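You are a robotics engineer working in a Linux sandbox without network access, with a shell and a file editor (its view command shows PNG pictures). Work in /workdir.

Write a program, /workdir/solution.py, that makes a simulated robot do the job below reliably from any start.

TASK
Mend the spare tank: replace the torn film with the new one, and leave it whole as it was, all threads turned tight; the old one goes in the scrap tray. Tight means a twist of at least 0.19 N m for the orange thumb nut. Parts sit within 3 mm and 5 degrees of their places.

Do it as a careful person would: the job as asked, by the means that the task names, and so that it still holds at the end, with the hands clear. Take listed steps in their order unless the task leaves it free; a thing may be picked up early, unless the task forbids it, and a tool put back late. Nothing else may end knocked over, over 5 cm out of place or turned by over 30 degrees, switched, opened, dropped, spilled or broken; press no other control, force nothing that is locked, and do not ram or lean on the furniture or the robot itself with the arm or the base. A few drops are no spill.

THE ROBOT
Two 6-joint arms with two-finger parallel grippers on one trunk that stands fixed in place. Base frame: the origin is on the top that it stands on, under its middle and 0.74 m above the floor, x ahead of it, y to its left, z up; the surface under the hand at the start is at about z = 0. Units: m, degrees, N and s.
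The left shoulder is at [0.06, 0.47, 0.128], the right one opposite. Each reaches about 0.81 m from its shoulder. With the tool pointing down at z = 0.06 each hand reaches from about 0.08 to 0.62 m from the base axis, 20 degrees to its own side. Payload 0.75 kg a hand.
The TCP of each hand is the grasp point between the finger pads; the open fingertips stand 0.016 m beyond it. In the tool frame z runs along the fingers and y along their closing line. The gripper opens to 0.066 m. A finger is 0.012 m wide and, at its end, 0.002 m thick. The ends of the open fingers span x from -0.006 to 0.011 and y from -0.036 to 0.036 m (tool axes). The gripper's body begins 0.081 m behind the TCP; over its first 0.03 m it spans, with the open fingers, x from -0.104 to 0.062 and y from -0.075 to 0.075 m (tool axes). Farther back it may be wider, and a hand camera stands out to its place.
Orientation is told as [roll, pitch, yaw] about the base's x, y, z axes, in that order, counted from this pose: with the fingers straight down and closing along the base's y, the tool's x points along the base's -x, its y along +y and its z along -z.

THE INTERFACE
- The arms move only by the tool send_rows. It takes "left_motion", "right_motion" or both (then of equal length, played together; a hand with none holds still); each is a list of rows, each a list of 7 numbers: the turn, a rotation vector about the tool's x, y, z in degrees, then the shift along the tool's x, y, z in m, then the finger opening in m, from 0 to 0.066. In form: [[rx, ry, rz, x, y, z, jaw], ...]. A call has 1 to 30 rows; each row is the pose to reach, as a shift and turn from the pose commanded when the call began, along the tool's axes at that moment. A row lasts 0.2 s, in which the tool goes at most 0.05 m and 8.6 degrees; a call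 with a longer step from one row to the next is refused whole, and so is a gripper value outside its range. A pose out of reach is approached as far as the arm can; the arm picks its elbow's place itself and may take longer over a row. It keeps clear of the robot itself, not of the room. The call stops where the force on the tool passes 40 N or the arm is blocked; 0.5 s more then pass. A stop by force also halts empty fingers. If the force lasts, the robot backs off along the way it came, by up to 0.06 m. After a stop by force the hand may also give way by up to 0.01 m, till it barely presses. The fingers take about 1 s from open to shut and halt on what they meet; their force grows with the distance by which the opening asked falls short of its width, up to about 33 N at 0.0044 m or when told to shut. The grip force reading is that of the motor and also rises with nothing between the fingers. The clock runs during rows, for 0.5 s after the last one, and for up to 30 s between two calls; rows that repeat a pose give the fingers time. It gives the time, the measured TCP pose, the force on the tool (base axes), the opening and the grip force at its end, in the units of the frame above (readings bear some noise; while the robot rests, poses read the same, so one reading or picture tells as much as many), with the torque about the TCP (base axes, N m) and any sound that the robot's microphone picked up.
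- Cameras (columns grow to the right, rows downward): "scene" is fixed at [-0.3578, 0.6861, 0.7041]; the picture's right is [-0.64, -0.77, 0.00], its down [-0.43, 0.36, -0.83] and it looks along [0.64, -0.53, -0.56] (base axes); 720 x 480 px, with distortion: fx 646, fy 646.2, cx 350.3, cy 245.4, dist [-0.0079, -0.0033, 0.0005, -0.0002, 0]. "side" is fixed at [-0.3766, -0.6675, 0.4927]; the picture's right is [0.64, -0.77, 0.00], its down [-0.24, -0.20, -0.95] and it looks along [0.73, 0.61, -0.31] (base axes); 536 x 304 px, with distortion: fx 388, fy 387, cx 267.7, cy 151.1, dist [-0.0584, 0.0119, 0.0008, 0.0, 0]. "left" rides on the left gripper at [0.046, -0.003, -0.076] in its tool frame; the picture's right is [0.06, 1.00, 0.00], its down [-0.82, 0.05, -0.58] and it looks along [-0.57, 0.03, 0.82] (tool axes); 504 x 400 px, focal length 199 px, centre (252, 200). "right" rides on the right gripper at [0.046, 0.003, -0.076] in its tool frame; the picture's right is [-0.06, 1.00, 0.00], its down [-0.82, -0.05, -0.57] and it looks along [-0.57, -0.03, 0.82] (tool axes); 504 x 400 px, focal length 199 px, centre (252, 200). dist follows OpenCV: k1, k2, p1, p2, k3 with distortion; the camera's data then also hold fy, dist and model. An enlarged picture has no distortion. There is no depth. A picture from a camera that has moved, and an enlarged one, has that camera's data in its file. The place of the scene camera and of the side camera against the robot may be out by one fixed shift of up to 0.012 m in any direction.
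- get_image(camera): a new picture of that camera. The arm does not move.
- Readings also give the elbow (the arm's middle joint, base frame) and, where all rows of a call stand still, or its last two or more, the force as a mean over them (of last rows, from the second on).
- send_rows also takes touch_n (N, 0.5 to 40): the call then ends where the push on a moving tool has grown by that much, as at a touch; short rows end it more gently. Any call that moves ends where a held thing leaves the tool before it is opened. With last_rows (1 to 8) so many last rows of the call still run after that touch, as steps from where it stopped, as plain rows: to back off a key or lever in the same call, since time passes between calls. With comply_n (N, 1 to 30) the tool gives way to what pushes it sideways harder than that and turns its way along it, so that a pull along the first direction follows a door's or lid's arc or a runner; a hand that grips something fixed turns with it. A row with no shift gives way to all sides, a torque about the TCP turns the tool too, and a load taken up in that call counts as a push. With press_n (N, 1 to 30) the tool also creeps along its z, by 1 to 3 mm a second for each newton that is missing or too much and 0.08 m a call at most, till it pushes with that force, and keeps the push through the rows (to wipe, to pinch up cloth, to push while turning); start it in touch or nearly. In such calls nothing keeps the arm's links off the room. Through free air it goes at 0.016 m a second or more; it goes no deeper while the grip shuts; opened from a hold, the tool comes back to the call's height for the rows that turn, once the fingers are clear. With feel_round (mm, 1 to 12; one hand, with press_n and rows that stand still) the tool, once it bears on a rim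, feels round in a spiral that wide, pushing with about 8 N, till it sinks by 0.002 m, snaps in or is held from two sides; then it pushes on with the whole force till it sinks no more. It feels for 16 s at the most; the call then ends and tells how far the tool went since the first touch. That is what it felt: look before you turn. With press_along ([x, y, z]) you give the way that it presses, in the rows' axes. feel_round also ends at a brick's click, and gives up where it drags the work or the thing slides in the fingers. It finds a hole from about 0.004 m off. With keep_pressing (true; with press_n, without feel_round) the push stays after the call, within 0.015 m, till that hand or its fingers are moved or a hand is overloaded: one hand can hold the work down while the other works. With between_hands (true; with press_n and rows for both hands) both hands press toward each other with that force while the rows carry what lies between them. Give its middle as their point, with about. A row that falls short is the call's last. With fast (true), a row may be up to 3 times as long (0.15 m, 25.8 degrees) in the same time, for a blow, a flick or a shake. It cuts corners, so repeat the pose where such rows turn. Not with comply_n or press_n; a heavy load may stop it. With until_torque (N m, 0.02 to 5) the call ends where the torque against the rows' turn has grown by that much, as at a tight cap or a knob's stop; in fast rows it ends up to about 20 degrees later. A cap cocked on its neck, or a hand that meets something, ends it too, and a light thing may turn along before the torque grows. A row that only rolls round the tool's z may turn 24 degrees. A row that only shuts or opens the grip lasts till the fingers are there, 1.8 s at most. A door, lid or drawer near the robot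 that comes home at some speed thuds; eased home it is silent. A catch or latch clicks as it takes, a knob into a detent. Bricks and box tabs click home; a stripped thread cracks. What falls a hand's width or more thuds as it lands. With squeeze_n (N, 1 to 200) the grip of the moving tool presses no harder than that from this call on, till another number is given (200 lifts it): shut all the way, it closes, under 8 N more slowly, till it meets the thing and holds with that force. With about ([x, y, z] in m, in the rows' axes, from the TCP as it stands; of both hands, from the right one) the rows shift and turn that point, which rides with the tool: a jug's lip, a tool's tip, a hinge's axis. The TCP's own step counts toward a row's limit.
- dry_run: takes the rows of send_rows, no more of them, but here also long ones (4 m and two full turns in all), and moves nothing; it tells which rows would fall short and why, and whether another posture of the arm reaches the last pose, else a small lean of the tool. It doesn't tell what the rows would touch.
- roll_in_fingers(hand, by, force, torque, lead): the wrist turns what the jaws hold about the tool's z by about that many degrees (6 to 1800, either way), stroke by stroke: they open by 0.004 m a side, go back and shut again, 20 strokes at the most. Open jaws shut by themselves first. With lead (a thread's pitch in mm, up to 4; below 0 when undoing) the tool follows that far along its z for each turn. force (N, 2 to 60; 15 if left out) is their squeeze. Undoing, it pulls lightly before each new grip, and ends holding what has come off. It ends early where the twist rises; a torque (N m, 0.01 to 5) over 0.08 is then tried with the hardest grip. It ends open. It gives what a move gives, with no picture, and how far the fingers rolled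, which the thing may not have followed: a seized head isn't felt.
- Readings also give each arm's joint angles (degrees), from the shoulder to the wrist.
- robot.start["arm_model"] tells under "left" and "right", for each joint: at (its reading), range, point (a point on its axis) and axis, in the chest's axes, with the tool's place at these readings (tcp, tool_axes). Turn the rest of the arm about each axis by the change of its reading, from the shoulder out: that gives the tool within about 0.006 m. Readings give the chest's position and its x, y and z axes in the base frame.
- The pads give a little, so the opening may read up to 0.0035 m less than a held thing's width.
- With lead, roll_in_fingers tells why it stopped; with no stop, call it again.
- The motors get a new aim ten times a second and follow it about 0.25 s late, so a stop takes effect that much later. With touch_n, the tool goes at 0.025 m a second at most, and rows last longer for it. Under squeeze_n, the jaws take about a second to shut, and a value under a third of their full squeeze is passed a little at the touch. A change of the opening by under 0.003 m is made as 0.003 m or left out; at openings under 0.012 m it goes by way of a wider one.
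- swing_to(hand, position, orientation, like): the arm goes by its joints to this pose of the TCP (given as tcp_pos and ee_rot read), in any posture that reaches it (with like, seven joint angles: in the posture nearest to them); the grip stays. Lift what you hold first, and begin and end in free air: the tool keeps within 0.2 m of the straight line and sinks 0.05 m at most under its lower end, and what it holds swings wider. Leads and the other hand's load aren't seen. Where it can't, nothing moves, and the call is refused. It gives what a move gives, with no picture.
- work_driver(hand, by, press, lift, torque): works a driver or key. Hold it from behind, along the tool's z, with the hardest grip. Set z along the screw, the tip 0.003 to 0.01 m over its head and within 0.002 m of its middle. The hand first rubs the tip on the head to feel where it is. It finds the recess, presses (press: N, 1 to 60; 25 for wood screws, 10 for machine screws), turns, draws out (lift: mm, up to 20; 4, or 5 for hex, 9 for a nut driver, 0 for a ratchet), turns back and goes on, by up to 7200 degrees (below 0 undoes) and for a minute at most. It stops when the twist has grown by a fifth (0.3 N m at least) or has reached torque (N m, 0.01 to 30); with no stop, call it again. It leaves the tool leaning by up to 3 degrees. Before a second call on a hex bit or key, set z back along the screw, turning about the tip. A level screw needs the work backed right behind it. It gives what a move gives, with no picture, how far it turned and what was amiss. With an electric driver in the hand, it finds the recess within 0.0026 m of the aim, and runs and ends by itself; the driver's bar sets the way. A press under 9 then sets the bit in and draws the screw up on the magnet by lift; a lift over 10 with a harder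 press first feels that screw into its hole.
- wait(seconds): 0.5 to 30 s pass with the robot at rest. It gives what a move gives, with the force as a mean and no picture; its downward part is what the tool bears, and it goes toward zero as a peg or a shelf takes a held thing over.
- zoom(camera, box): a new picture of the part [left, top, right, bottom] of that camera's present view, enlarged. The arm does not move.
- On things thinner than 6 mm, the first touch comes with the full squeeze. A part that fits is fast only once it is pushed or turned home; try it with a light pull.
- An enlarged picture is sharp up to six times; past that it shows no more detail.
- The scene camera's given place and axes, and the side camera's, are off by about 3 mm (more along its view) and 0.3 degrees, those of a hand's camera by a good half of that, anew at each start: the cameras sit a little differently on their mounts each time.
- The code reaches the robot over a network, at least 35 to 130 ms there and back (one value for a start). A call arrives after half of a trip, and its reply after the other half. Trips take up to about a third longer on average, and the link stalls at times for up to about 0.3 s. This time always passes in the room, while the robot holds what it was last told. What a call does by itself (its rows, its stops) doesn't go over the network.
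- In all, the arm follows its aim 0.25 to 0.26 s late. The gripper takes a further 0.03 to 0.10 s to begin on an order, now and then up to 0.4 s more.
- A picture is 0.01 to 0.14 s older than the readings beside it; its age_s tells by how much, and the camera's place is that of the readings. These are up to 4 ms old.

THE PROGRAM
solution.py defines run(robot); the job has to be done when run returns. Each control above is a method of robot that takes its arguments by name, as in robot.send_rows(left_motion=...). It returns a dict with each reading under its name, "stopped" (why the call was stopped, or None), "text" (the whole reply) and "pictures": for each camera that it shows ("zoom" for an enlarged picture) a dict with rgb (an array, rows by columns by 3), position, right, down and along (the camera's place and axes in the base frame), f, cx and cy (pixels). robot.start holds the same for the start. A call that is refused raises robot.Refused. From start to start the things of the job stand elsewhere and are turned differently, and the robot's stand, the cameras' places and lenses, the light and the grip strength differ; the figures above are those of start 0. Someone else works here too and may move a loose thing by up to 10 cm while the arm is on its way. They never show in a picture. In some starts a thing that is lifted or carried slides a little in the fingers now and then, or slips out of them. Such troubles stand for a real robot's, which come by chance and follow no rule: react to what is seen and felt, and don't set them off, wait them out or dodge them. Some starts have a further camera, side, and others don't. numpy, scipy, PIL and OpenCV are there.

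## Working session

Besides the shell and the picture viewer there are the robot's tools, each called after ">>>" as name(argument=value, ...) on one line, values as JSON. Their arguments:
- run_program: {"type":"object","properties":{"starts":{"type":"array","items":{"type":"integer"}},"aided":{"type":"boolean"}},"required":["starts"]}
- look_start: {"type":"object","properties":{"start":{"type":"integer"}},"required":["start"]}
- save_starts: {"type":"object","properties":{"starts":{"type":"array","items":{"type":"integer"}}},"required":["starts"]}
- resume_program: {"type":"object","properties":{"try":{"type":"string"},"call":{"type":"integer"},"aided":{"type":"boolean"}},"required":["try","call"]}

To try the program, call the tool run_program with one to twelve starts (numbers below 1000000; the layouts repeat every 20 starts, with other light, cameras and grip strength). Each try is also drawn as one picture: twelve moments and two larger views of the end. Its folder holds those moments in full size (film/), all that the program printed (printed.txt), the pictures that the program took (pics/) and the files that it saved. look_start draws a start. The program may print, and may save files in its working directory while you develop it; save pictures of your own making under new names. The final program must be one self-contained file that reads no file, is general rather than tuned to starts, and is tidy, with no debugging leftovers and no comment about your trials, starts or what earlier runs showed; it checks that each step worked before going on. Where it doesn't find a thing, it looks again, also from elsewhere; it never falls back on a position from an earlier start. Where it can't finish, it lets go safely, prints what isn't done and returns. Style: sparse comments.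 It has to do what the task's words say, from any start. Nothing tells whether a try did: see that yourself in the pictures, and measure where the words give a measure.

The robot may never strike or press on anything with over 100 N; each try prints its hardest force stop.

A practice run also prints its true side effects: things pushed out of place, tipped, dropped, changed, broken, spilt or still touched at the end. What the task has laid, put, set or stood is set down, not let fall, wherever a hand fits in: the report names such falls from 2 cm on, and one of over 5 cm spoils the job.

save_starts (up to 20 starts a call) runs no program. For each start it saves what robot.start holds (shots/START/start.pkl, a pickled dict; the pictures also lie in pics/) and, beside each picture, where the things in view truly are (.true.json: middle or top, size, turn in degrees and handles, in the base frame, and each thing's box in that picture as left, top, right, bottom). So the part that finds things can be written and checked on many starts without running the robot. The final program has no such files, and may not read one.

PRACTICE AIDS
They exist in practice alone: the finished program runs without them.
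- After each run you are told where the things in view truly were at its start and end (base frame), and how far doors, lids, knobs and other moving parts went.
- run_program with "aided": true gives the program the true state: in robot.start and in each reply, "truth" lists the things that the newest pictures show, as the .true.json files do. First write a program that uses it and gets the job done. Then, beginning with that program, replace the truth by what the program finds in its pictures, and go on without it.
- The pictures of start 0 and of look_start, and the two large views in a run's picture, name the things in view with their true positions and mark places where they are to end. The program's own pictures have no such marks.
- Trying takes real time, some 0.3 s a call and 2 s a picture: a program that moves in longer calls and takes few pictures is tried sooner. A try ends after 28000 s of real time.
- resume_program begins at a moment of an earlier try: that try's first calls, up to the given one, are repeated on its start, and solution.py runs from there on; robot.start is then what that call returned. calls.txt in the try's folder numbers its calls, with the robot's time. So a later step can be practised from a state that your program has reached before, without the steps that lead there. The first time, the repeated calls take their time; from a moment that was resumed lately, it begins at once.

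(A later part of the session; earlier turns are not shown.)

View /tmp/m0.png

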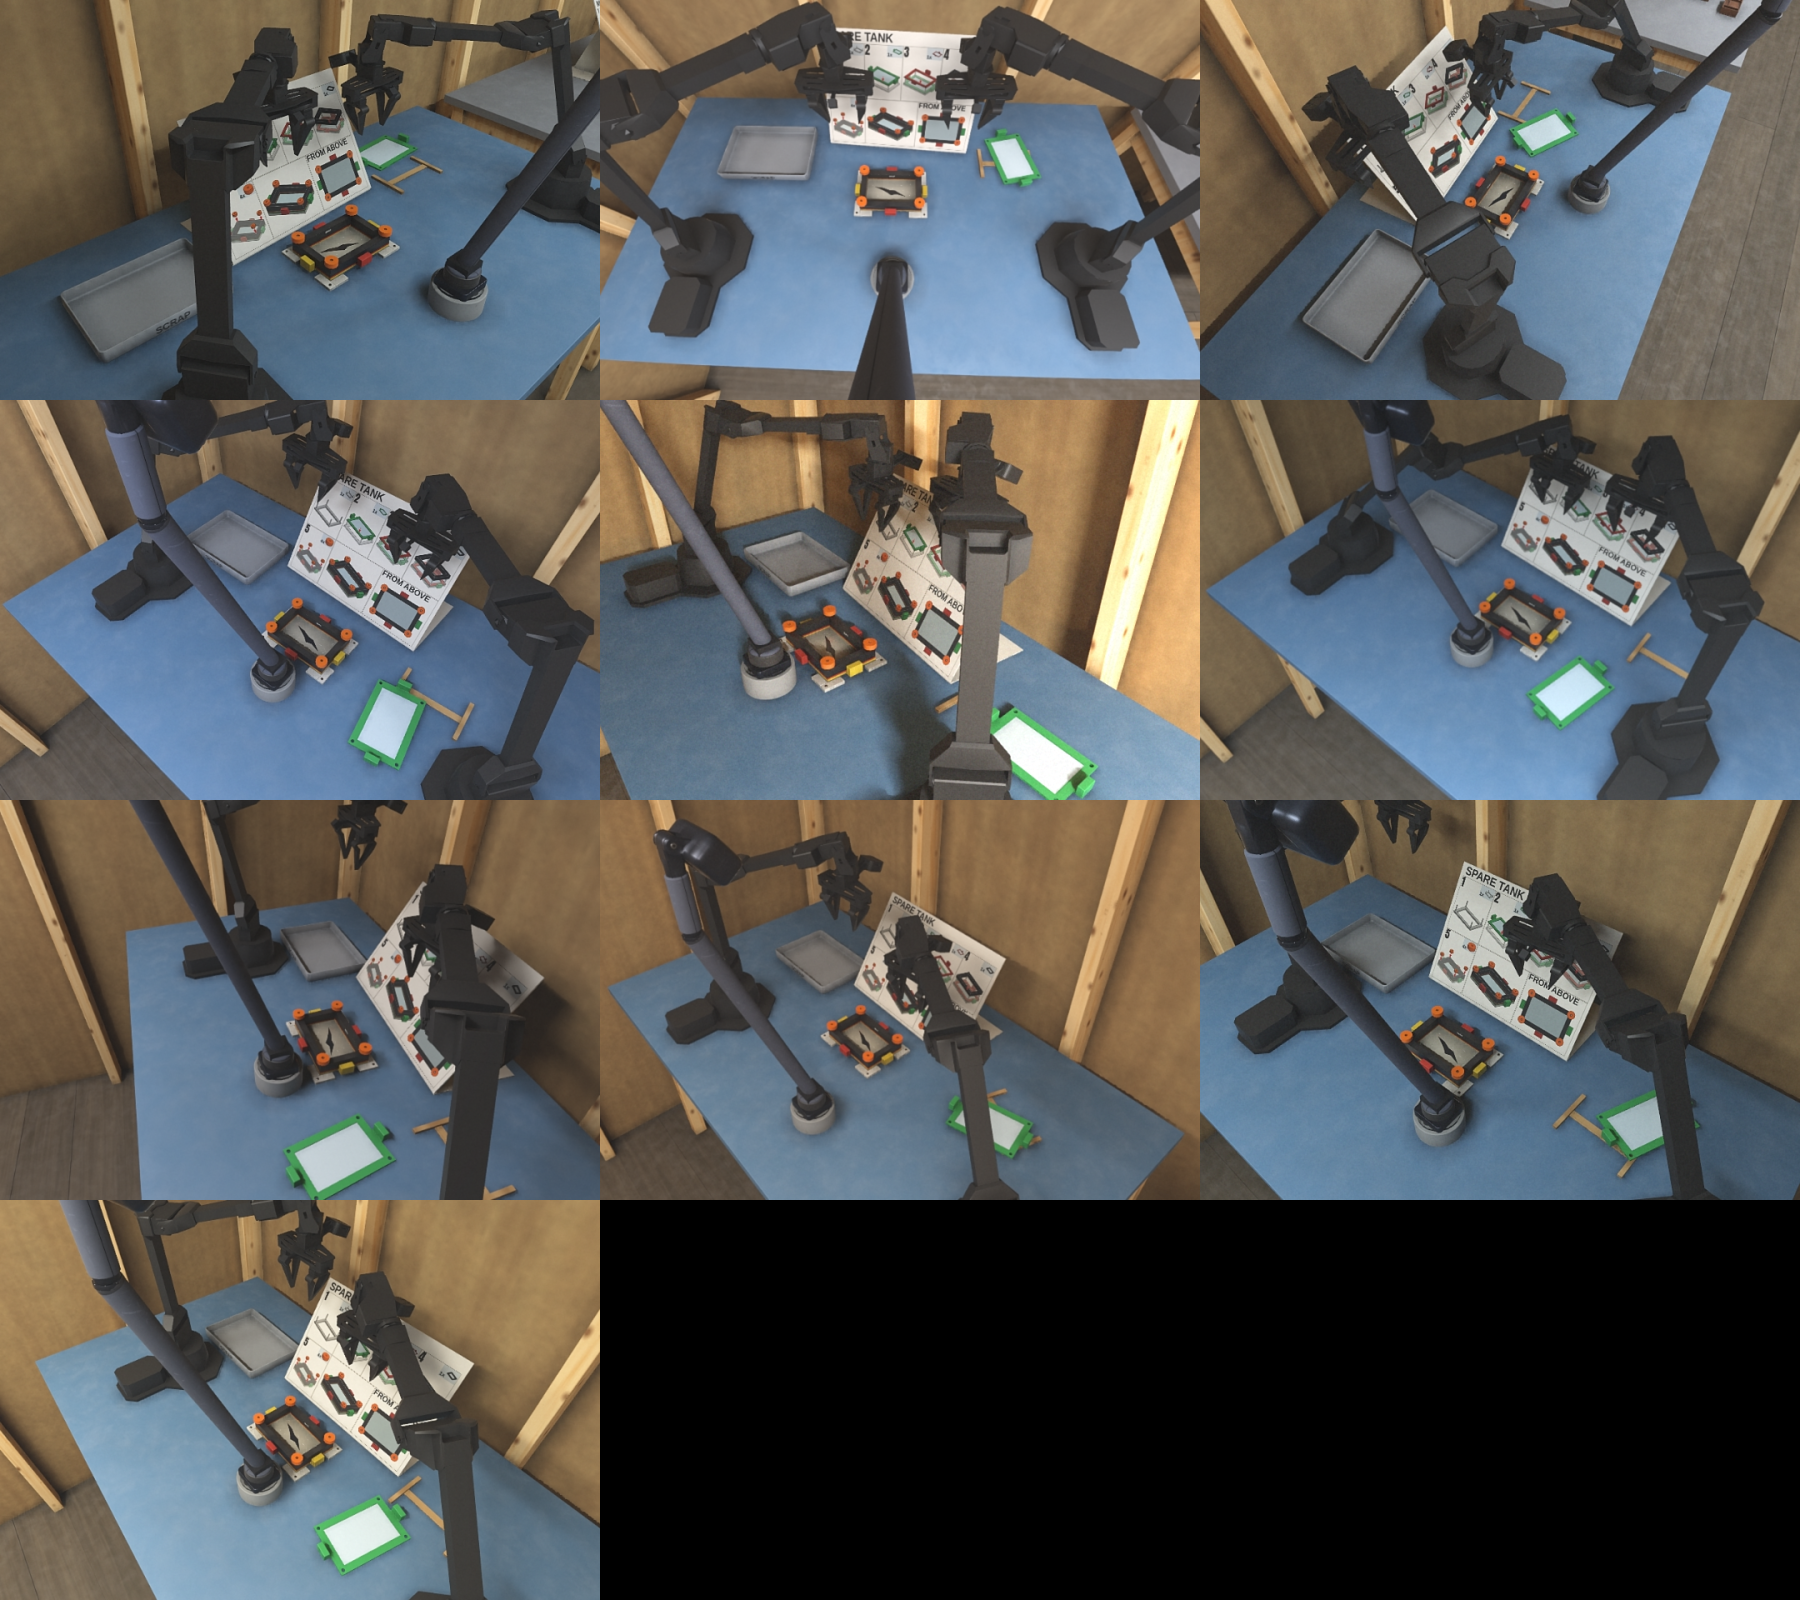

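View /tmp/m1.png

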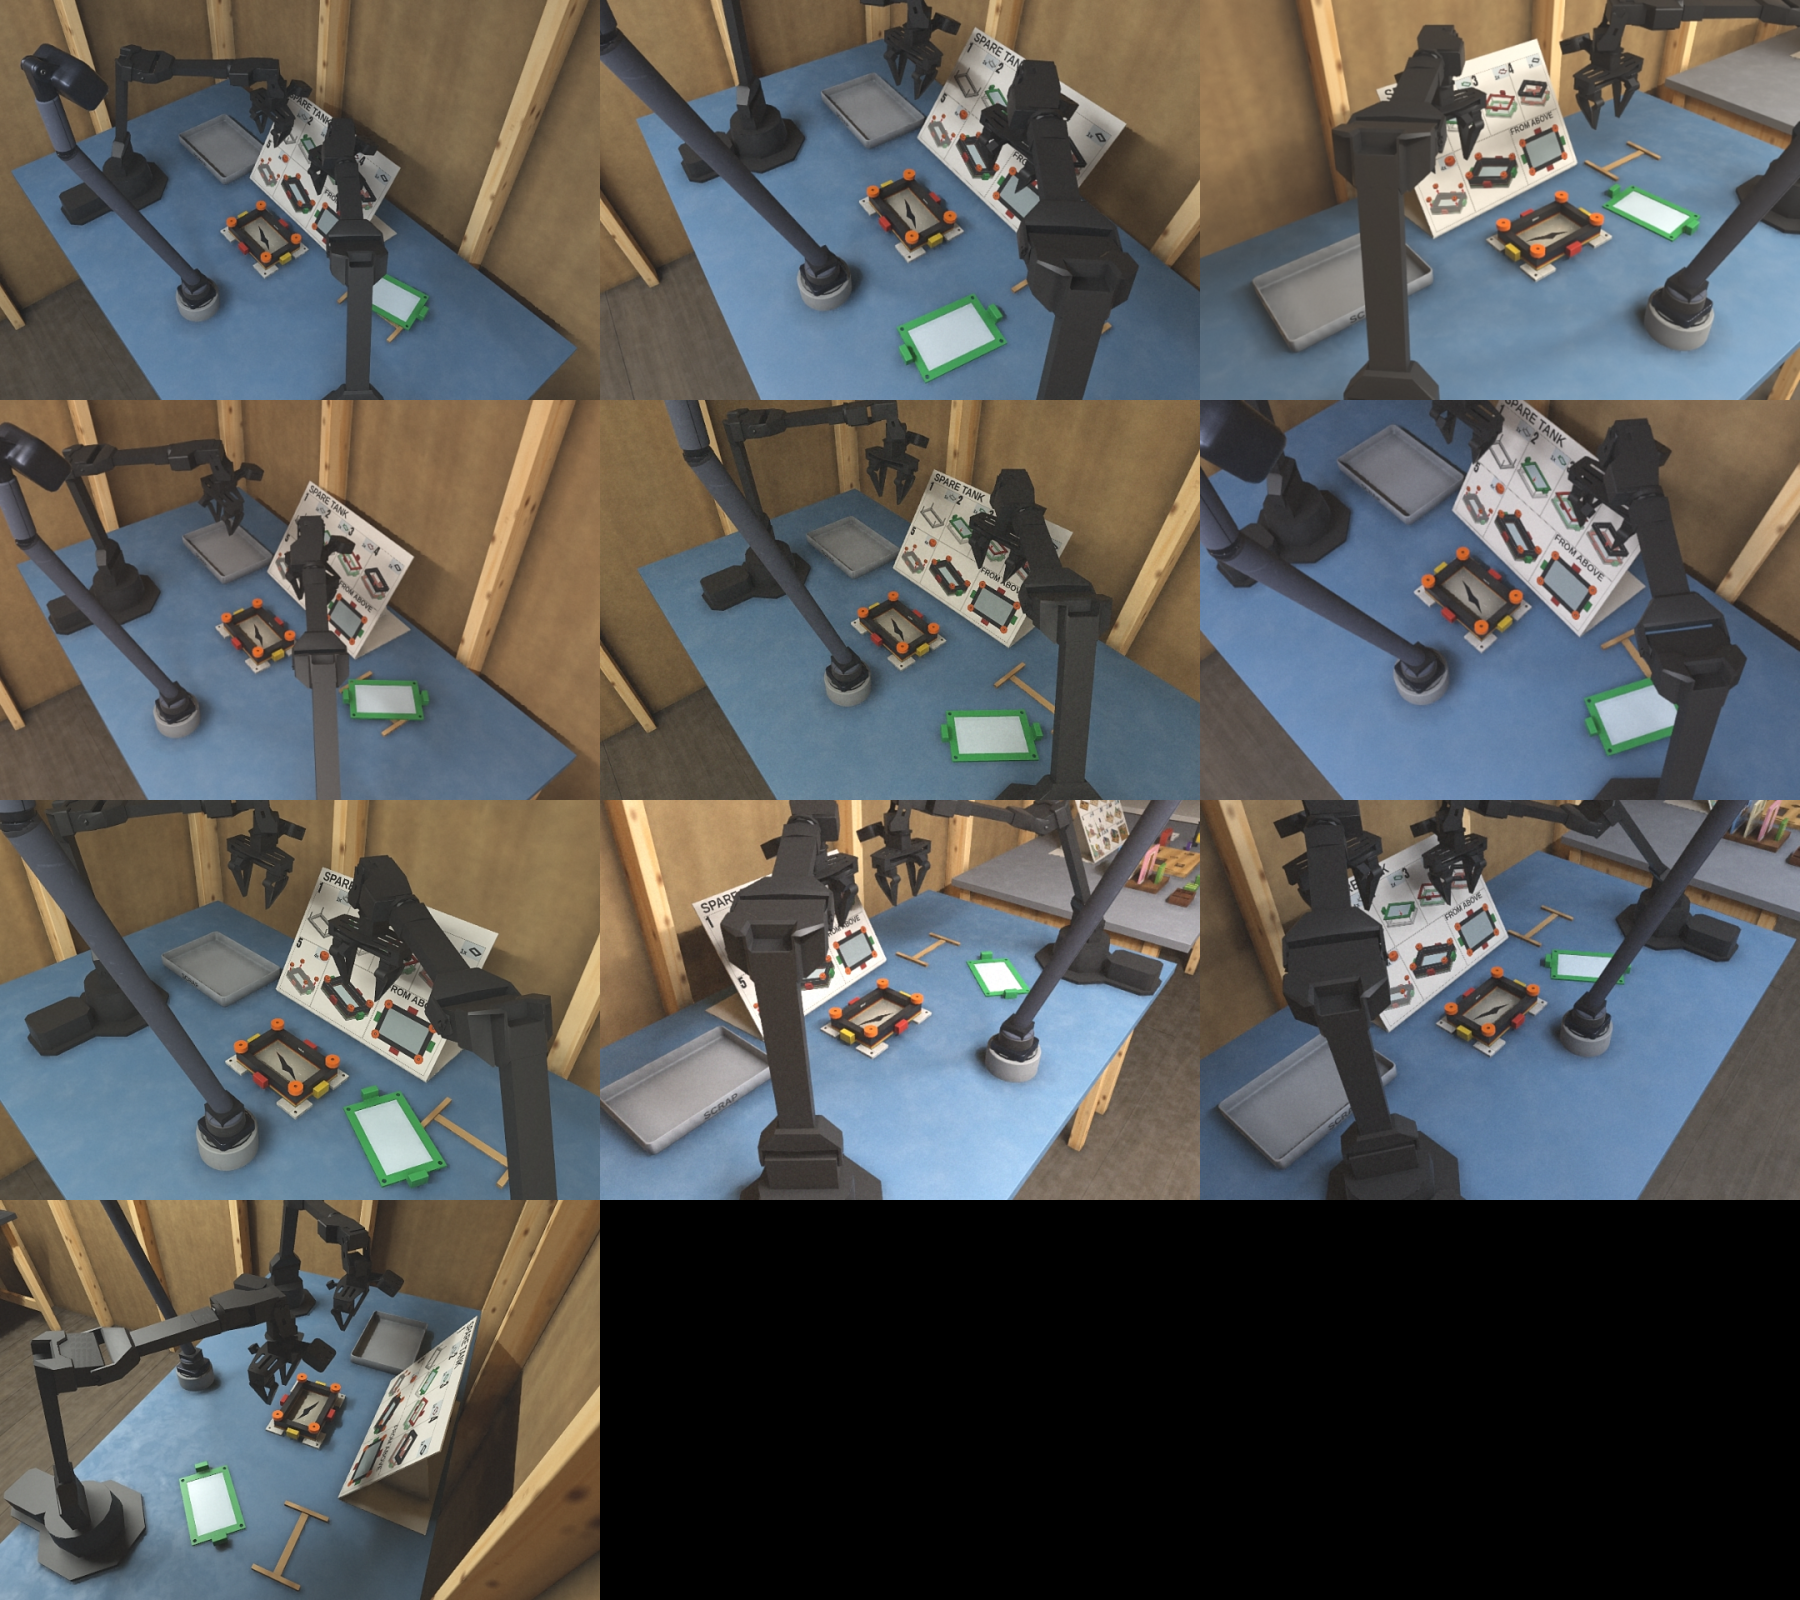

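```bash
mkdir -p /workdir/dev && cd /workdir && cat > dev/base0.py <<'E'
import numpy as np, cv2, pickle
from scipy.spatial.transform import Rotation as Rot
R0=np.diag([-1.,1.,-1.])
def rpy(r,p,y): return Rot.from_euler('xyz',[r,p,y],degrees=True).as_matrix()@R0
class Arm:
    def __init__(s,robot,side):
        s.r=robot; s.side=side; s.take(robot.start); s.cp=s.p.copy(); s.cR=s.R.copy(); s.jaw=0.066
    def take(s,o):
        s.o=o; s.p=np.array(o[s.side+'_tcp_pos']); s.R=rpy(*o[s.side+'_ee_rot'])
    def rows(s,p,R,jaw,step=0.04,ang=8,hold=0):
        dp=s.cR.T@(np.array(p)-s.cp); rv=Rot.from_matrix(s.cR.T@R).as_rotvec(degrees=True)
        n=max(1,int(np.ceil(max(np.linalg.norm(dp)/step,np.linalg.norm(rv)/ang))))
        return [[*map(float,rv*min(k,n)/n),*map(float,dp*min(k,n)/n),float(jaw)] for k in range(1,n+1+hold)]
    def go(s,p,R=None,jaw=None,step=0.04,hold=0,**kw):
        R=s.cR if R is None else R
        s.jaw=s.jaw if jaw is None else jaw
        o=s.r.send_rows(**{s.side+'_motion':s.rows(p,R,s.jaw,step,hold=hold)},**kw)
        s.take(o); s.cp=np.array(p,float); s.cR=R
        print('go',s.side,np.round(p,4),'->',s.p,o[s.side+'_ee_rot'],o['stopped'],o[s.side+'_ft_force'],o['time_s'])
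        return o
def truth(o,name): return [t for t in o['truth'] if t['name']==name]
E
cat dev/base0.py > solution.py; cat >> solution.py <<'E'
def run(robot):
    print(robot.start['truth'])
    print([x for x in dir(robot) if not x.startswith('__')])
    c=np.array(truth(robot.start,'steel bottom plate')[0]['centre'])
    L=Arm(robot,'left'); R=Arm(robot,'right')
    o=L.go([0.25,0.35,0.25],rpy(0,0,0))
    print(o['text']); print(o.keys(), o['pictures'].keys())
    o=R.go([c[0]-0.03,c[1],0.16],rpy(0,0,0))
    o=robot.get_image(camera='right')
    print(o['text']); print(o.keys(), o['pictures'].keys())
    o=robot.zoom(camera='right',box=[126,0,378,200])
    print(o['text']); print(o.keys(), {k:(v if k!='rgb' else v.shape) for k,v in o['pictures']['zoom'].items()})
    print(o.get('truth'))
    o=R.go([c[0]-0.08,c[1],0.09],rpy(0,0,0))
    o=robot.get_image(camera='right')
    o=robot.zoom(camera='right',box=[100,50,400,280])
    o=R.go([c[0],c[1]-0.14,0.09],rpy(0,0,90))
    o=robot.get_image(camera='right')
    o=robot.zoom(camera='right',box=[100,50,400,280])
    o=R.go([c[0],c[1]-0.15,0.04],rpy(0,0,90))
    o=robot.zoom(camera='right',box=[150,130,350,290])
    o=R.go([c[0]-0.05,c[1]-0.15,0.2],rpy(0,0,0))
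    o=R.go([c[0]-0.05,c[1],0.2],rpy(0,-30,0))
    o=robot.get_image(camera='right')
    o=R.go([c[0]-0.05,c[1]-0.3,0.2],rpy(0,0,0))
    o=robot.zoom(camera='scene',box=[330,230,490,350])
    o=robot.zoom(camera='scene',box=[250,70,460,320])
E
```

```text
(no output)
```

>>> run_program(starts=[0], aided=true)

```text
start 0: the program ran to its end; ended at 17 s after 18 calls; force stops 0; side effects: none; picture: runs/002_start0/film.png
truly, at the start (base frame, m): new film middle [0.47, -0.322, 0.01], turned 95.0 degrees; red gasket middle [0.24, 0.06, 0.021], turned -90.0 degrees; black tank rim middle [0.24, 0.06, 0.025], turned -90.0 degrees; orange thumb nut middle [0.191, 0.136, 0.042], turned -90.0 degrees; orange thumb nut middle [0.192, -0.015, 0.042], turned -90.0 degrees; orange thumb nut middle [0.288, 0.136, 0.042], turned -90.0 degrees; orange thumb nut middle [0.289, -0.015, 0.042], turned -90.0 degrees; torn film middle [0.24, 0.06, 0.018], turned -90.0 degrees; scrap top [0.365, 0.43, 0.004], turned -90.0 degrees; leaflet middle [0.449, 0.053, 0.133], turned -87.0 degrees; steel bottom plate middle [0.24, 0.06, 0.024], turned -90.0 degrees; wooden rest middle [0.35, -0.28, 0.004], turned -90.0 degrees; scrap tray middle [0.365, 0.43, 0.015], turned -90.0 degrees
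truly, at the end (base frame, m): new film middle [0.47, -0.322, 0.01], turned 95.0 degrees; red gasket middle [0.24, 0.06, 0.021], turned -90.0 degrees; black tank rim middle [0.24, 0.06, 0.025], turned -90.0 degrees; orange thumb nut middle [0.191, 0.136, 0.042], turned -90.0 degrees; orange thumb nut middle [0.192, -0.015, 0.042], turned -90.0 degrees; orange thumb nut middle [0.288, 0.136, 0.042], turned -90.0 degrees; orange thumb nut middle [0.289, -0.015, 0.042], turned -90.0 degrees; torn film middle [0.24, 0.06, 0.018], turned -90.0 degrees; scrap top [0.365, 0.43, 0.004], turned -90.0 degrees; wooden rest middle [0.35, -0.28, 0.004], turned -90.0 degrees; scrap tray middle [0.365, 0.43, 0.015], turned -90.0 degrees; steel bottom plate middle [0.24, 0.06, 0.024], turned -90.0 degrees; leaflet middle [0.449, 0.053, 0.133], turned -87.0 degrees
, -0.0343, -0.8151]), 'f': 398.2, 'cx': 252.0, 'cy': 400.0, 'age_s': 0.045, 'rgb': (400, 504, 3)}
[{'name': 'new film', 'centre': [0.47, -0.322, 0.01], 'size': [0.198, 0.112, 0.02], 'yaw': 95.0, 'tilt': 0, 'foot_top_z': [0.0, 0.02]}, {'name': 'red gasket', 'centre': [0.24, 0.06, 0.021], 'size': [0.166, 0.144, 0.018], 'yaw': -90.0, 'tilt': 0, 'foot_top_z': [0.012, 0.03]}, {'name': 'black tank rim', 'centre': [0.24, 0.06, 0.025], 'size': [0.166, 0.112, 0.02], 'yaw': -90.0, 'tilt': 0, 'foot_top_z': [0.015, 0.035]}, {'name': 'orange thumb nut', 'centre': [0.191, 0.136, 0.042], 'size': [0.027, 0.027, 0.015], 'yaw': -90.0, 'tilt': 0, 'foot_top_z': [0.035, 0.05]}, {'name': 'orange thumb nut', 'centre': [0.192, -0.015, 0.042], 'size': [0.027, 0.027, 0.015], 'yaw': -90.0, 'tilt': 0, 'foot_top_z': [0.035, 0.05]}, {'name': 'orange thumb nut', 'centre': [0.288, 0.136, 0.042], 'size': [0.027, 0.027, 0.015], 'yaw': -90.0, 'tilt': 0, 'foot_top_z':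 [0.035, 0.05]}, {'name': 'orange thumb nut', 'centre': [0.289, -0.015, 0.042], 'size': [0.027, 0.027, 0.015], 'yaw': -90.0, 'tilt': 0, 'foot_top_z': [0.035, 0.05]}, {'name': 'torn film', 'centre': [0.24, 0.06, 0.018], 'size': [0.198, 0.112, 0.02], 'yaw': -90.0, 'tilt': 0, 'foot_top_z': [0.008, 0.028]}, {'name': 'scrap', 'top': [0.365, 0.43, 0.004], 'size': [0.254, 0.174], 'yaw': -90.0}, {'name': 'steel bottom plate', 'centre': [0.24, 0.06, 0.024], 'size': [0.166, 0.112, 0.048], 'yaw': -90.0, 'tilt': 0, 'foot_top_z': [0.0, 0.048]}, {'name': 'leaflet', 'centre': [0.449, 0.053, 0.133], 'size': [0.42, 0.193, 0.265], 'yaw': -87.0, 'tilt': 0, 'foot_top_z': [0.0, 0.265]}, {'name': 'scrap tray', 'centre': [0.365, 0.43, 0.015], 'size': [0.26, 0.18, 0.03], 'yaw': -90.0, 'tilt': 0, 'foot_top_z': [0.0, 0.03]}, {'name': 'wooden rest', 'centre': [0.35, -0.28, 0.004], 'size': [0.16, 0.1, 0.008], 'yaw': -90.0, 'tilt': 0, 'foot_top_z': [0.0, 0.008]}]
go right [0.16 0.06 0.09] -> [0.1617 0.0594 0.0795] [-1.1, -0.2, 0.0] None [0.9, 5.4, -0.3] 5.0
go right [ 0.24 -0.08  0.09] -> [ 0.2398 -0.0771  0.0858] [-0.1, 0.8, 89.8] None [1.5, 3.3, -0.1] 8.2
go right [ 0.24 -0.09  0.04] -> [ 0.2387 -0.0861  0.0462] [-0.6, -0.4, 90.0] None [0.4, 0.2, 1.1] 9.5
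go right [ 0.19 -0.09  0.2 ] -> [ 0.1911 -0.0917  0.1899] [-1.3, 0.2, 0.2] None [0.1, -1.0, -1.2] 12.7
go right [0.19 0.06 0.2 ] -> [0.1883 0.0586 0.1999] [-0.4, -30.1, 0.1] None [-0.8, -4.1, -2.3] 14.2
go right [ 0.19 -0.24  0.2 ] -> [ 0.19   -0.2352  0.2013] [0.2, -0.6, -0.1] None [1.0, 1.3, 0.8] 16.5
```

```bash
cd /workdir/runs/002_start0; ls . pics film; cat calls.txt; cut -c1-600 printed.txt | head -90
```

```text
.:
calls.txt
film
film.png
pics
printed.txt
solution.py

film:
00_0s.png
01_0s.png
02_5s.png
03_5s.png
04_5s.png
05_5s.png
06_13s.png
07_13s.png
08_13s.png
09_13s.png
10_17s.png
11_17s.png

pics:
000_left.json
000_left.png
000_right.json
000_right.png
000_scene.json
000_scene.png
000_side.json
000_side.png
003_right.json
003_right.png
004_zoom.json
004_zoom.png
006_right.json
006_right.png
008_zoom.json
008_zoom.png
010_right.json
010_right.png
011_zoom.json
011_zoom.png
013_zoom.json
013_zoom.png
017_right.json
017_right.png
019_zoom.json
019_zoom.png
020_zoom.json
020_zoom.png
1 1.6 s send_rows
2 3.4 s send_rows
3 3.6 s get_image
4 3.7 s zoom
5 5.0 s send_rows
6 5.1 s get_image
7 5.2 s zoom
8 8.2 s send_rows
9 8.4 s get_image
10 8.5 s zoom
11 9.5 s send_rows
12 9.7 s zoom
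13 12.7 s send_rows
14 14.2 s send_rows
15 14.3 s get_image
16 16.5 s send_rows
17 16.6 s zoom
18 16.8 s zoom
[{'name': 'new film', 'centre': [0.47, -0.322, 0.01], 'size': [0.198, 0.112, 0.02], 'yaw': 95.0, 'tilt': 0, 'foot_top_z': [0.0, 0.02]}, {'name': 'red gasket', 'centre': [0.24, 0.06, 0.021], 'size': [0.166, 0.144, 0.018], 'yaw': -90.0, 'tilt': 0, 'foot_top_z': [0.012, 0.03]}, {'name': 'black tank rim', 'centre': [0.24, 0.06, 0.025], 'size': [0.166, 0.112, 0.02], 'yaw': -90.0, 'tilt': 0, 'foot_top_z': [0.015, 0.035]}, {'name': 'orange thumb nut', 'centre': [0.191, 0.136, 0.042], 'size': [0.027, 0.027, 0.015], 'yaw': -90.0, 'tilt': 0, 'foot_top_z': [0.035, 0.05]}, {'name': 'orange thumb nut', 'ce
['Refused', '_answer', '_n', 'start']
go left [0.25 0.35 0.25] -> [0.2521 0.3469 0.2495] [-0.3, -0.3, 0.2] None [0.7, -1.7, 1.0] 1.6
time_s: 1.6
left_tcp_pos: [0.2521, 0.3469, 0.2495]
left_ee_rot: [-0.3, -0.3, 0.2]
left_ft_force: [0.7, -1.7, 1.0]
left_wrist_torque: [0.04, -0.03, 0.05]
left_opening: 0.0661
left_grip_force: 0.1
left_joint angles: [32.6, -24.9, 0.0, 110.3, 0.1, 94.2, 32.7]
left_elbow: [-0.001, 0.509, 0.425]
right_tcp_pos: [0.3354, -0.1054, 0.2071]
right_ee_rot: [-1.0, 0.8, 0.5]
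right_ft_force: [0.4, -0.9, -1.4]
right_wrist_torque: [0.03, 0.03, 0.0]
right_opening: 0.0661
right_grip_force: 0.1
right_joint angles: [52.9, 20.8, 0.0, 65.5, 0.0, 95.1, 52.4]
right_elbow: [0.158, -0.3401, 0.3872]
left joints allow a turn about the tool's z of: [200.0, -140.0]
chest position: [0.0001, -0.0, 0.1281]
chest axes: [[1.0, 0.0, 0.0], [0.0, 1.0, 0.0], [0.0, 0.0, 1.0]]
dict_keys(['stopped', 'text', 'time_s', 'left_tcp_pos', 'left_ee_rot', 'left_ft_force', 'left_wrist_torque', 'left_opening', 'left_grip_force', 'left_joint angles', 'left_elbow', 'right_tcp_pos', 'right_ee_rot', 'right_ft_force', 'right_wrist_torque', 'right_opening', 'right_grip_force', 'right_joint angles', 'right_elbow', "left joints allow a turn about the tool's z of", 'chest position', 'chest axes', 'truth', 'pictures']) dict_keys([])
go right [0.21 0.06 0.16] -> [0.2091 0.0583 0.1604] [-0.2, -0.2, 0.2] None [-0.4, -5.0, -2.0] 3.4
taken
dict_keys(['stopped', 'text', 'taken', 'truth', 'pictures']) dict_keys(['right'])
2.00 times; it has an f, cx and cy of its own
dict_keys(['stopped', 'text', '2.00 times; it has an f, cx and cy of its own', 'truth', 'pictures']) {'position': array([0.163 , 0.0638, 0.2376]), 'right': array([ 0.0567,  0.9984, -0.0017]), 'down': array([ 0.8139, -0.0452,  0.5793]), 'along': array([ 0.5783, -0.0343, -0.8151]), 'f': 398.2, 'cx': 252.0, 'cy': 400.0, 'age_s': 0.045, 'rgb': (400, 504, 3)}
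[{'name': 'new film', 'centre': [0.47, -0.322, 0.01], 'size': [0.198, 0.112, 0.02], 'yaw': 95.0, 'tilt': 0, 'foot_top_z': [0.0, 0.02]}, {'name': 'red gasket', 'centre': [0.24, 0.06, 0.021], 'size': [0.166, 0.144, 0.018], 'yaw': -90.0, 'tilt': 0, 'foot_top_z': [0.012, 0.03]}, {'name': 'black tank rim', 'centre': [0.24, 0.06, 0.025], 'size': [0.166, 0.112, 0.02], 'yaw': -90.0, 'tilt': 0, 'foot_top_z': [0.015, 0.035]}, {'name': 'orange thumb nut', 'centre': [0.191, 0.136, 0.042], 'size': [0.027, 0.027, 0.015], 'yaw': -90.0, 'tilt': 0, 'foot_top_z': [0.035, 0.05]}, {'name': 'orange thumb nut', 'ce
go right [0.16 0.06 0.09] -> [0.1617 0.0594 0.0795] [-1.1, -0.2, 0.0] None [0.9, 5.4, -0.3] 5.0
go right [ 0.24 -0.08  0.09] -> [ 0.2398 -0.0771  0.0858] [-0.1, 0.8, 89.8] None [1.5, 3.3, -0.1] 8.2
go right [ 0.24 -0.09  0.04] -> [ 0.2387 -0.0861  0.0462] [-0.6, -0.4, 90.0] None [0.4, 0.2, 1.1] 9.5
go right [ 0.19 -0.09  0.2 ] -> [ 0.1911 -0.0917  0.1899] [-1.3, 0.2, 0.2] None [0.1, -1.0, -1.2] 12.7
go right [0.19 0.06 0.2 ] -> [0.1883 0.0586 0.1999] [-0.4, -30.1, 0.1] None [-0.8, -4.1, -2.3] 14.2
go right [ 0.19 -0.24  0.2 ] -> [ 0.19   -0.2352  0.2013] [0.2, -0.6, -0.1] None [1.0, 1.3, 0.8] 16.5
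```

```bash
cd /workdir; cat > dev/mont.py <<'E'
import sys,cv2,numpy as np,glob
def mont(files,out,cols=3,w=600,label=True):
    ims=[]
    for f in files:
        im=cv2.imread(f) if isinstance(f,str) else f
        h=int(w*0.8); s=min(w/im.shape[1],h/im.shape[0])
        im=cv2.resize(im,None,fx=s,fy=s,interpolation=cv2.INTER_AREA if s<1 else cv2.INTER_CUBIC)
        c=np.zeros((h,w,3),np.uint8); c[:im.shape[0],:im.shape[1]]=im[:h,:w]
        if label and isinstance(f,str): cv2.putText(c,f.split('/')[-1][:-4],(4,16),0,0.5,(0,255,255),1)
        ims.append(c)
    while len(ims)%cols: ims.append(np.zeros_like(ims[0]))
    cv2.imwrite(out,np.vstack([np.hstack(ims[i:i+cols]) for i in range(0,len(ims),cols)]))
if __name__=='__main__':
    mont(sys.argv[4:],sys.argv[1],int(sys.argv[2]),int(sys.argv[3]))
E
cd runs/002_start0/pics; python3 /workdir/dev/mont.py /tmp/a.png 3 600 003_right.png 006_right.png 008_zoom.png 010_right.png 011_zoom.png 013_zoom.png 017_right.png 019_zoom.png 020_zoom.png
```

```text
(no output)
```

View /tmp/a.png

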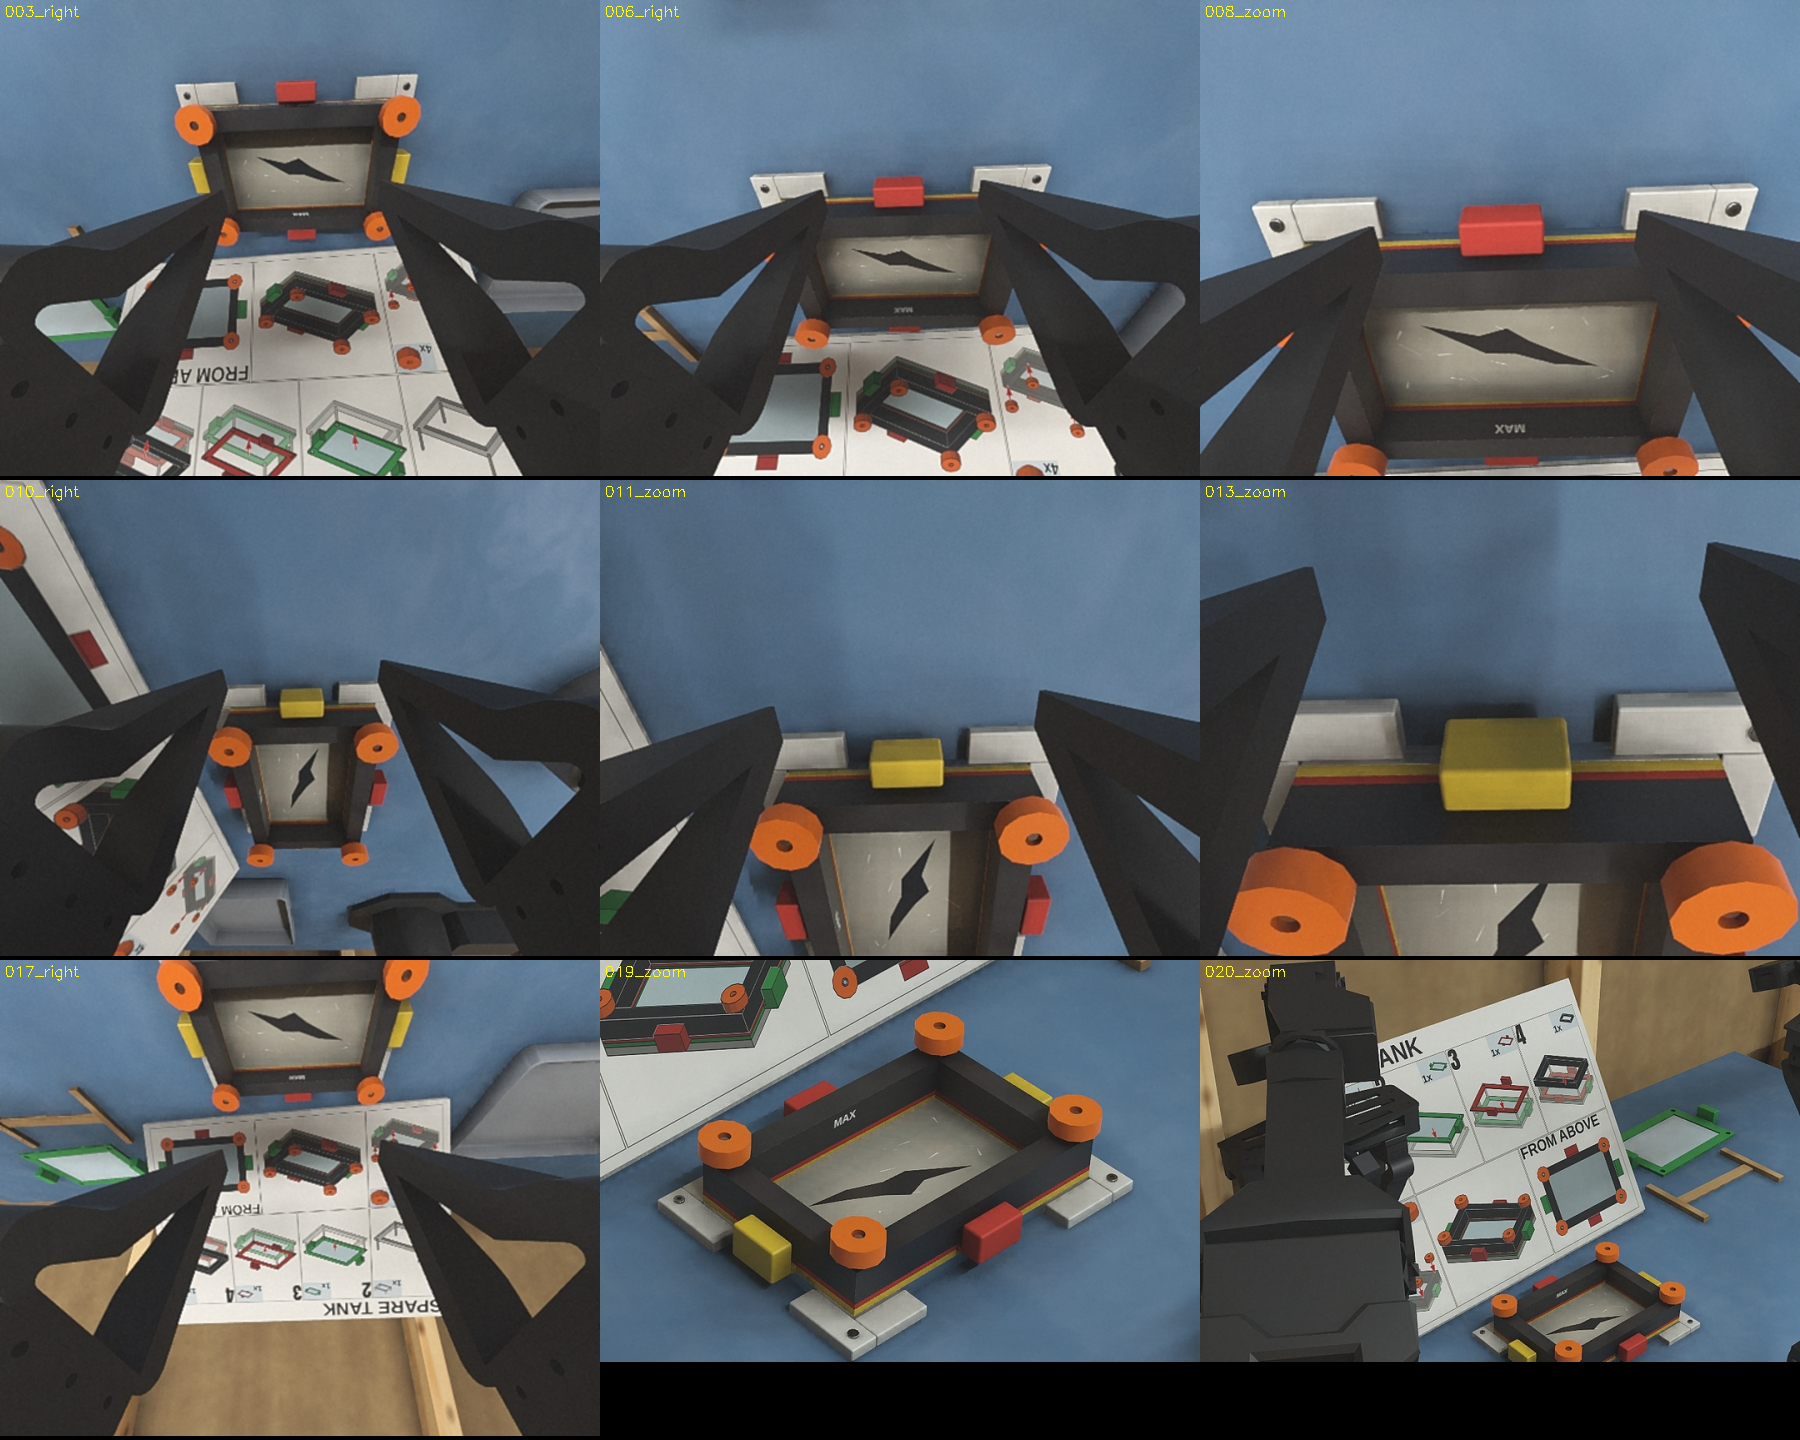

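```bash
cd /workdir; cat > dev/t1.py <<'E'
import cv2,json,numpy as np
from scipy.spatial.transform import Rotation as Rot
def load(f):
    d=json.load(open(f+'.json')); d['rgb']=cv2.imread(f+'.png')[...,::-1].copy(); return d
def proj(p,P):
    A=np.array([p['right'],p['down'],p['along']]); q=(P-np.array(p['position']))@A.T
    return q[:,:2]/q[:,2:]*p['f']+[p['cx'],p['cy']]
N=np.array([[.24+a*.0485,.06+b*.0755,.05] for a in(-1,1) for b in(-1,1)])
for n in ['003_right','010_right','017_right']:
    p=load('runs/002_start0/pics/'+n)
    hsv=cv2.cvtColor(p['rgb'],cv2.COLOR_RGB2HSV)
    m=((hsv[...,0]>5)&(hsv[...,0]<17)&(hsv[...,1]>150)&(hsv[...,2]>90)).astype(np.uint8)
    cs,h=cv2.findContours(m,cv2.RETR_CCOMP,cv2.CHAIN_APPROX_NONE)
    pts=[(c[:,0].mean(0),len(c)) for c,hh in zip(cs,h[0]) if hh[3]>=0]
    print(n,proj(p,N).round(1),pts)
E
python3 dev/t1.py; cat runs/002_start0/pics/008_zoom.json; cat runs/002_start0/pics/019_zoom.json; python3 -c "
import cv2
for n in ['019_zoom','008_zoom']: print(cv2.imread('runs/002_start0/pics/'+n+'.png').shape)"
```

```text
003_right [[163.2 105.5]
 [340.3  94.5]
 [189.8 197.6]
 [323.  191.6]] [(array([193.69230769, 285.84615385]), 13), (array([223., 270.]), 4), (array([197., 236.]), 8), (array([318.5, 191.5]), 8), (array([162.5, 105. ]), 16), (array([336.76470588,  97.76470588]), 17)]
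010_right [[321.3 227.3]
 [304.3 322.7]
 [195.  232.8]
 [223.  324.8]] [(array([ 55.5, 285. ]), 6), (array([ 57., 284.]), 4), (array([ 66., 282.]), 4), (array([ 64.5, 281. ]), 6), (array([192.76923077, 228.30769231]), 13), (array([317.    , 224.8125]), 16)]
017_right [[150.   23.1]
 [345.    6.8]
 [191.1 119.3]
 [315.2 111.4]] [(array([204.28571429, 190.28571429]), 7), (array([139.71428571, 154.28571429]), 7), (array([200.72727273, 150.18181818]), 11), (array([189.28571429, 117.71428571]), 7), (array([311.   , 111.875]), 8), (array([341.63157895,  11.73684211]), 19), (array([150.11111111,  22.55555556]), 18)]
{"position": [0.1152, 0.0654, 0.1564], "right": [0.0599, 0.998, -0.0181], "down": [0.8143, -0.0383, 0.5791], "along": [0.5773, -0.0494, -0.8151], "f": 334.5, "cx": 255.4, "cy": 258.8, "age_s": 0.032}{"position": [-0.3578, 0.6861, 0.7041], "right": [-0.6403, -0.7681, 0.0], "down": [-0.4313, 0.3595, -0.8275], "along": [0.6356, -0.5298, -0.5615], "f": 2595.1, "cx": 119.9, "cy": 61.8, "age_s": 0.127}(482, 720, 3)
(400, 504, 3)
```

```bash
cd /workdir; python3 - <<'E'
import cv2,numpy as np
im=cv2.imread('runs/002_start0/pics/019_zoom.png')
a=cv2.resize(im[200:482,40:440],None,fx=3,fy=3,interpolation=cv2.INTER_CUBIC)
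cv2.imwrite('/tmp/a.png',np.clip(a*1.4,0,255).astype(np.uint8))
E
```

```text
(no output)
```

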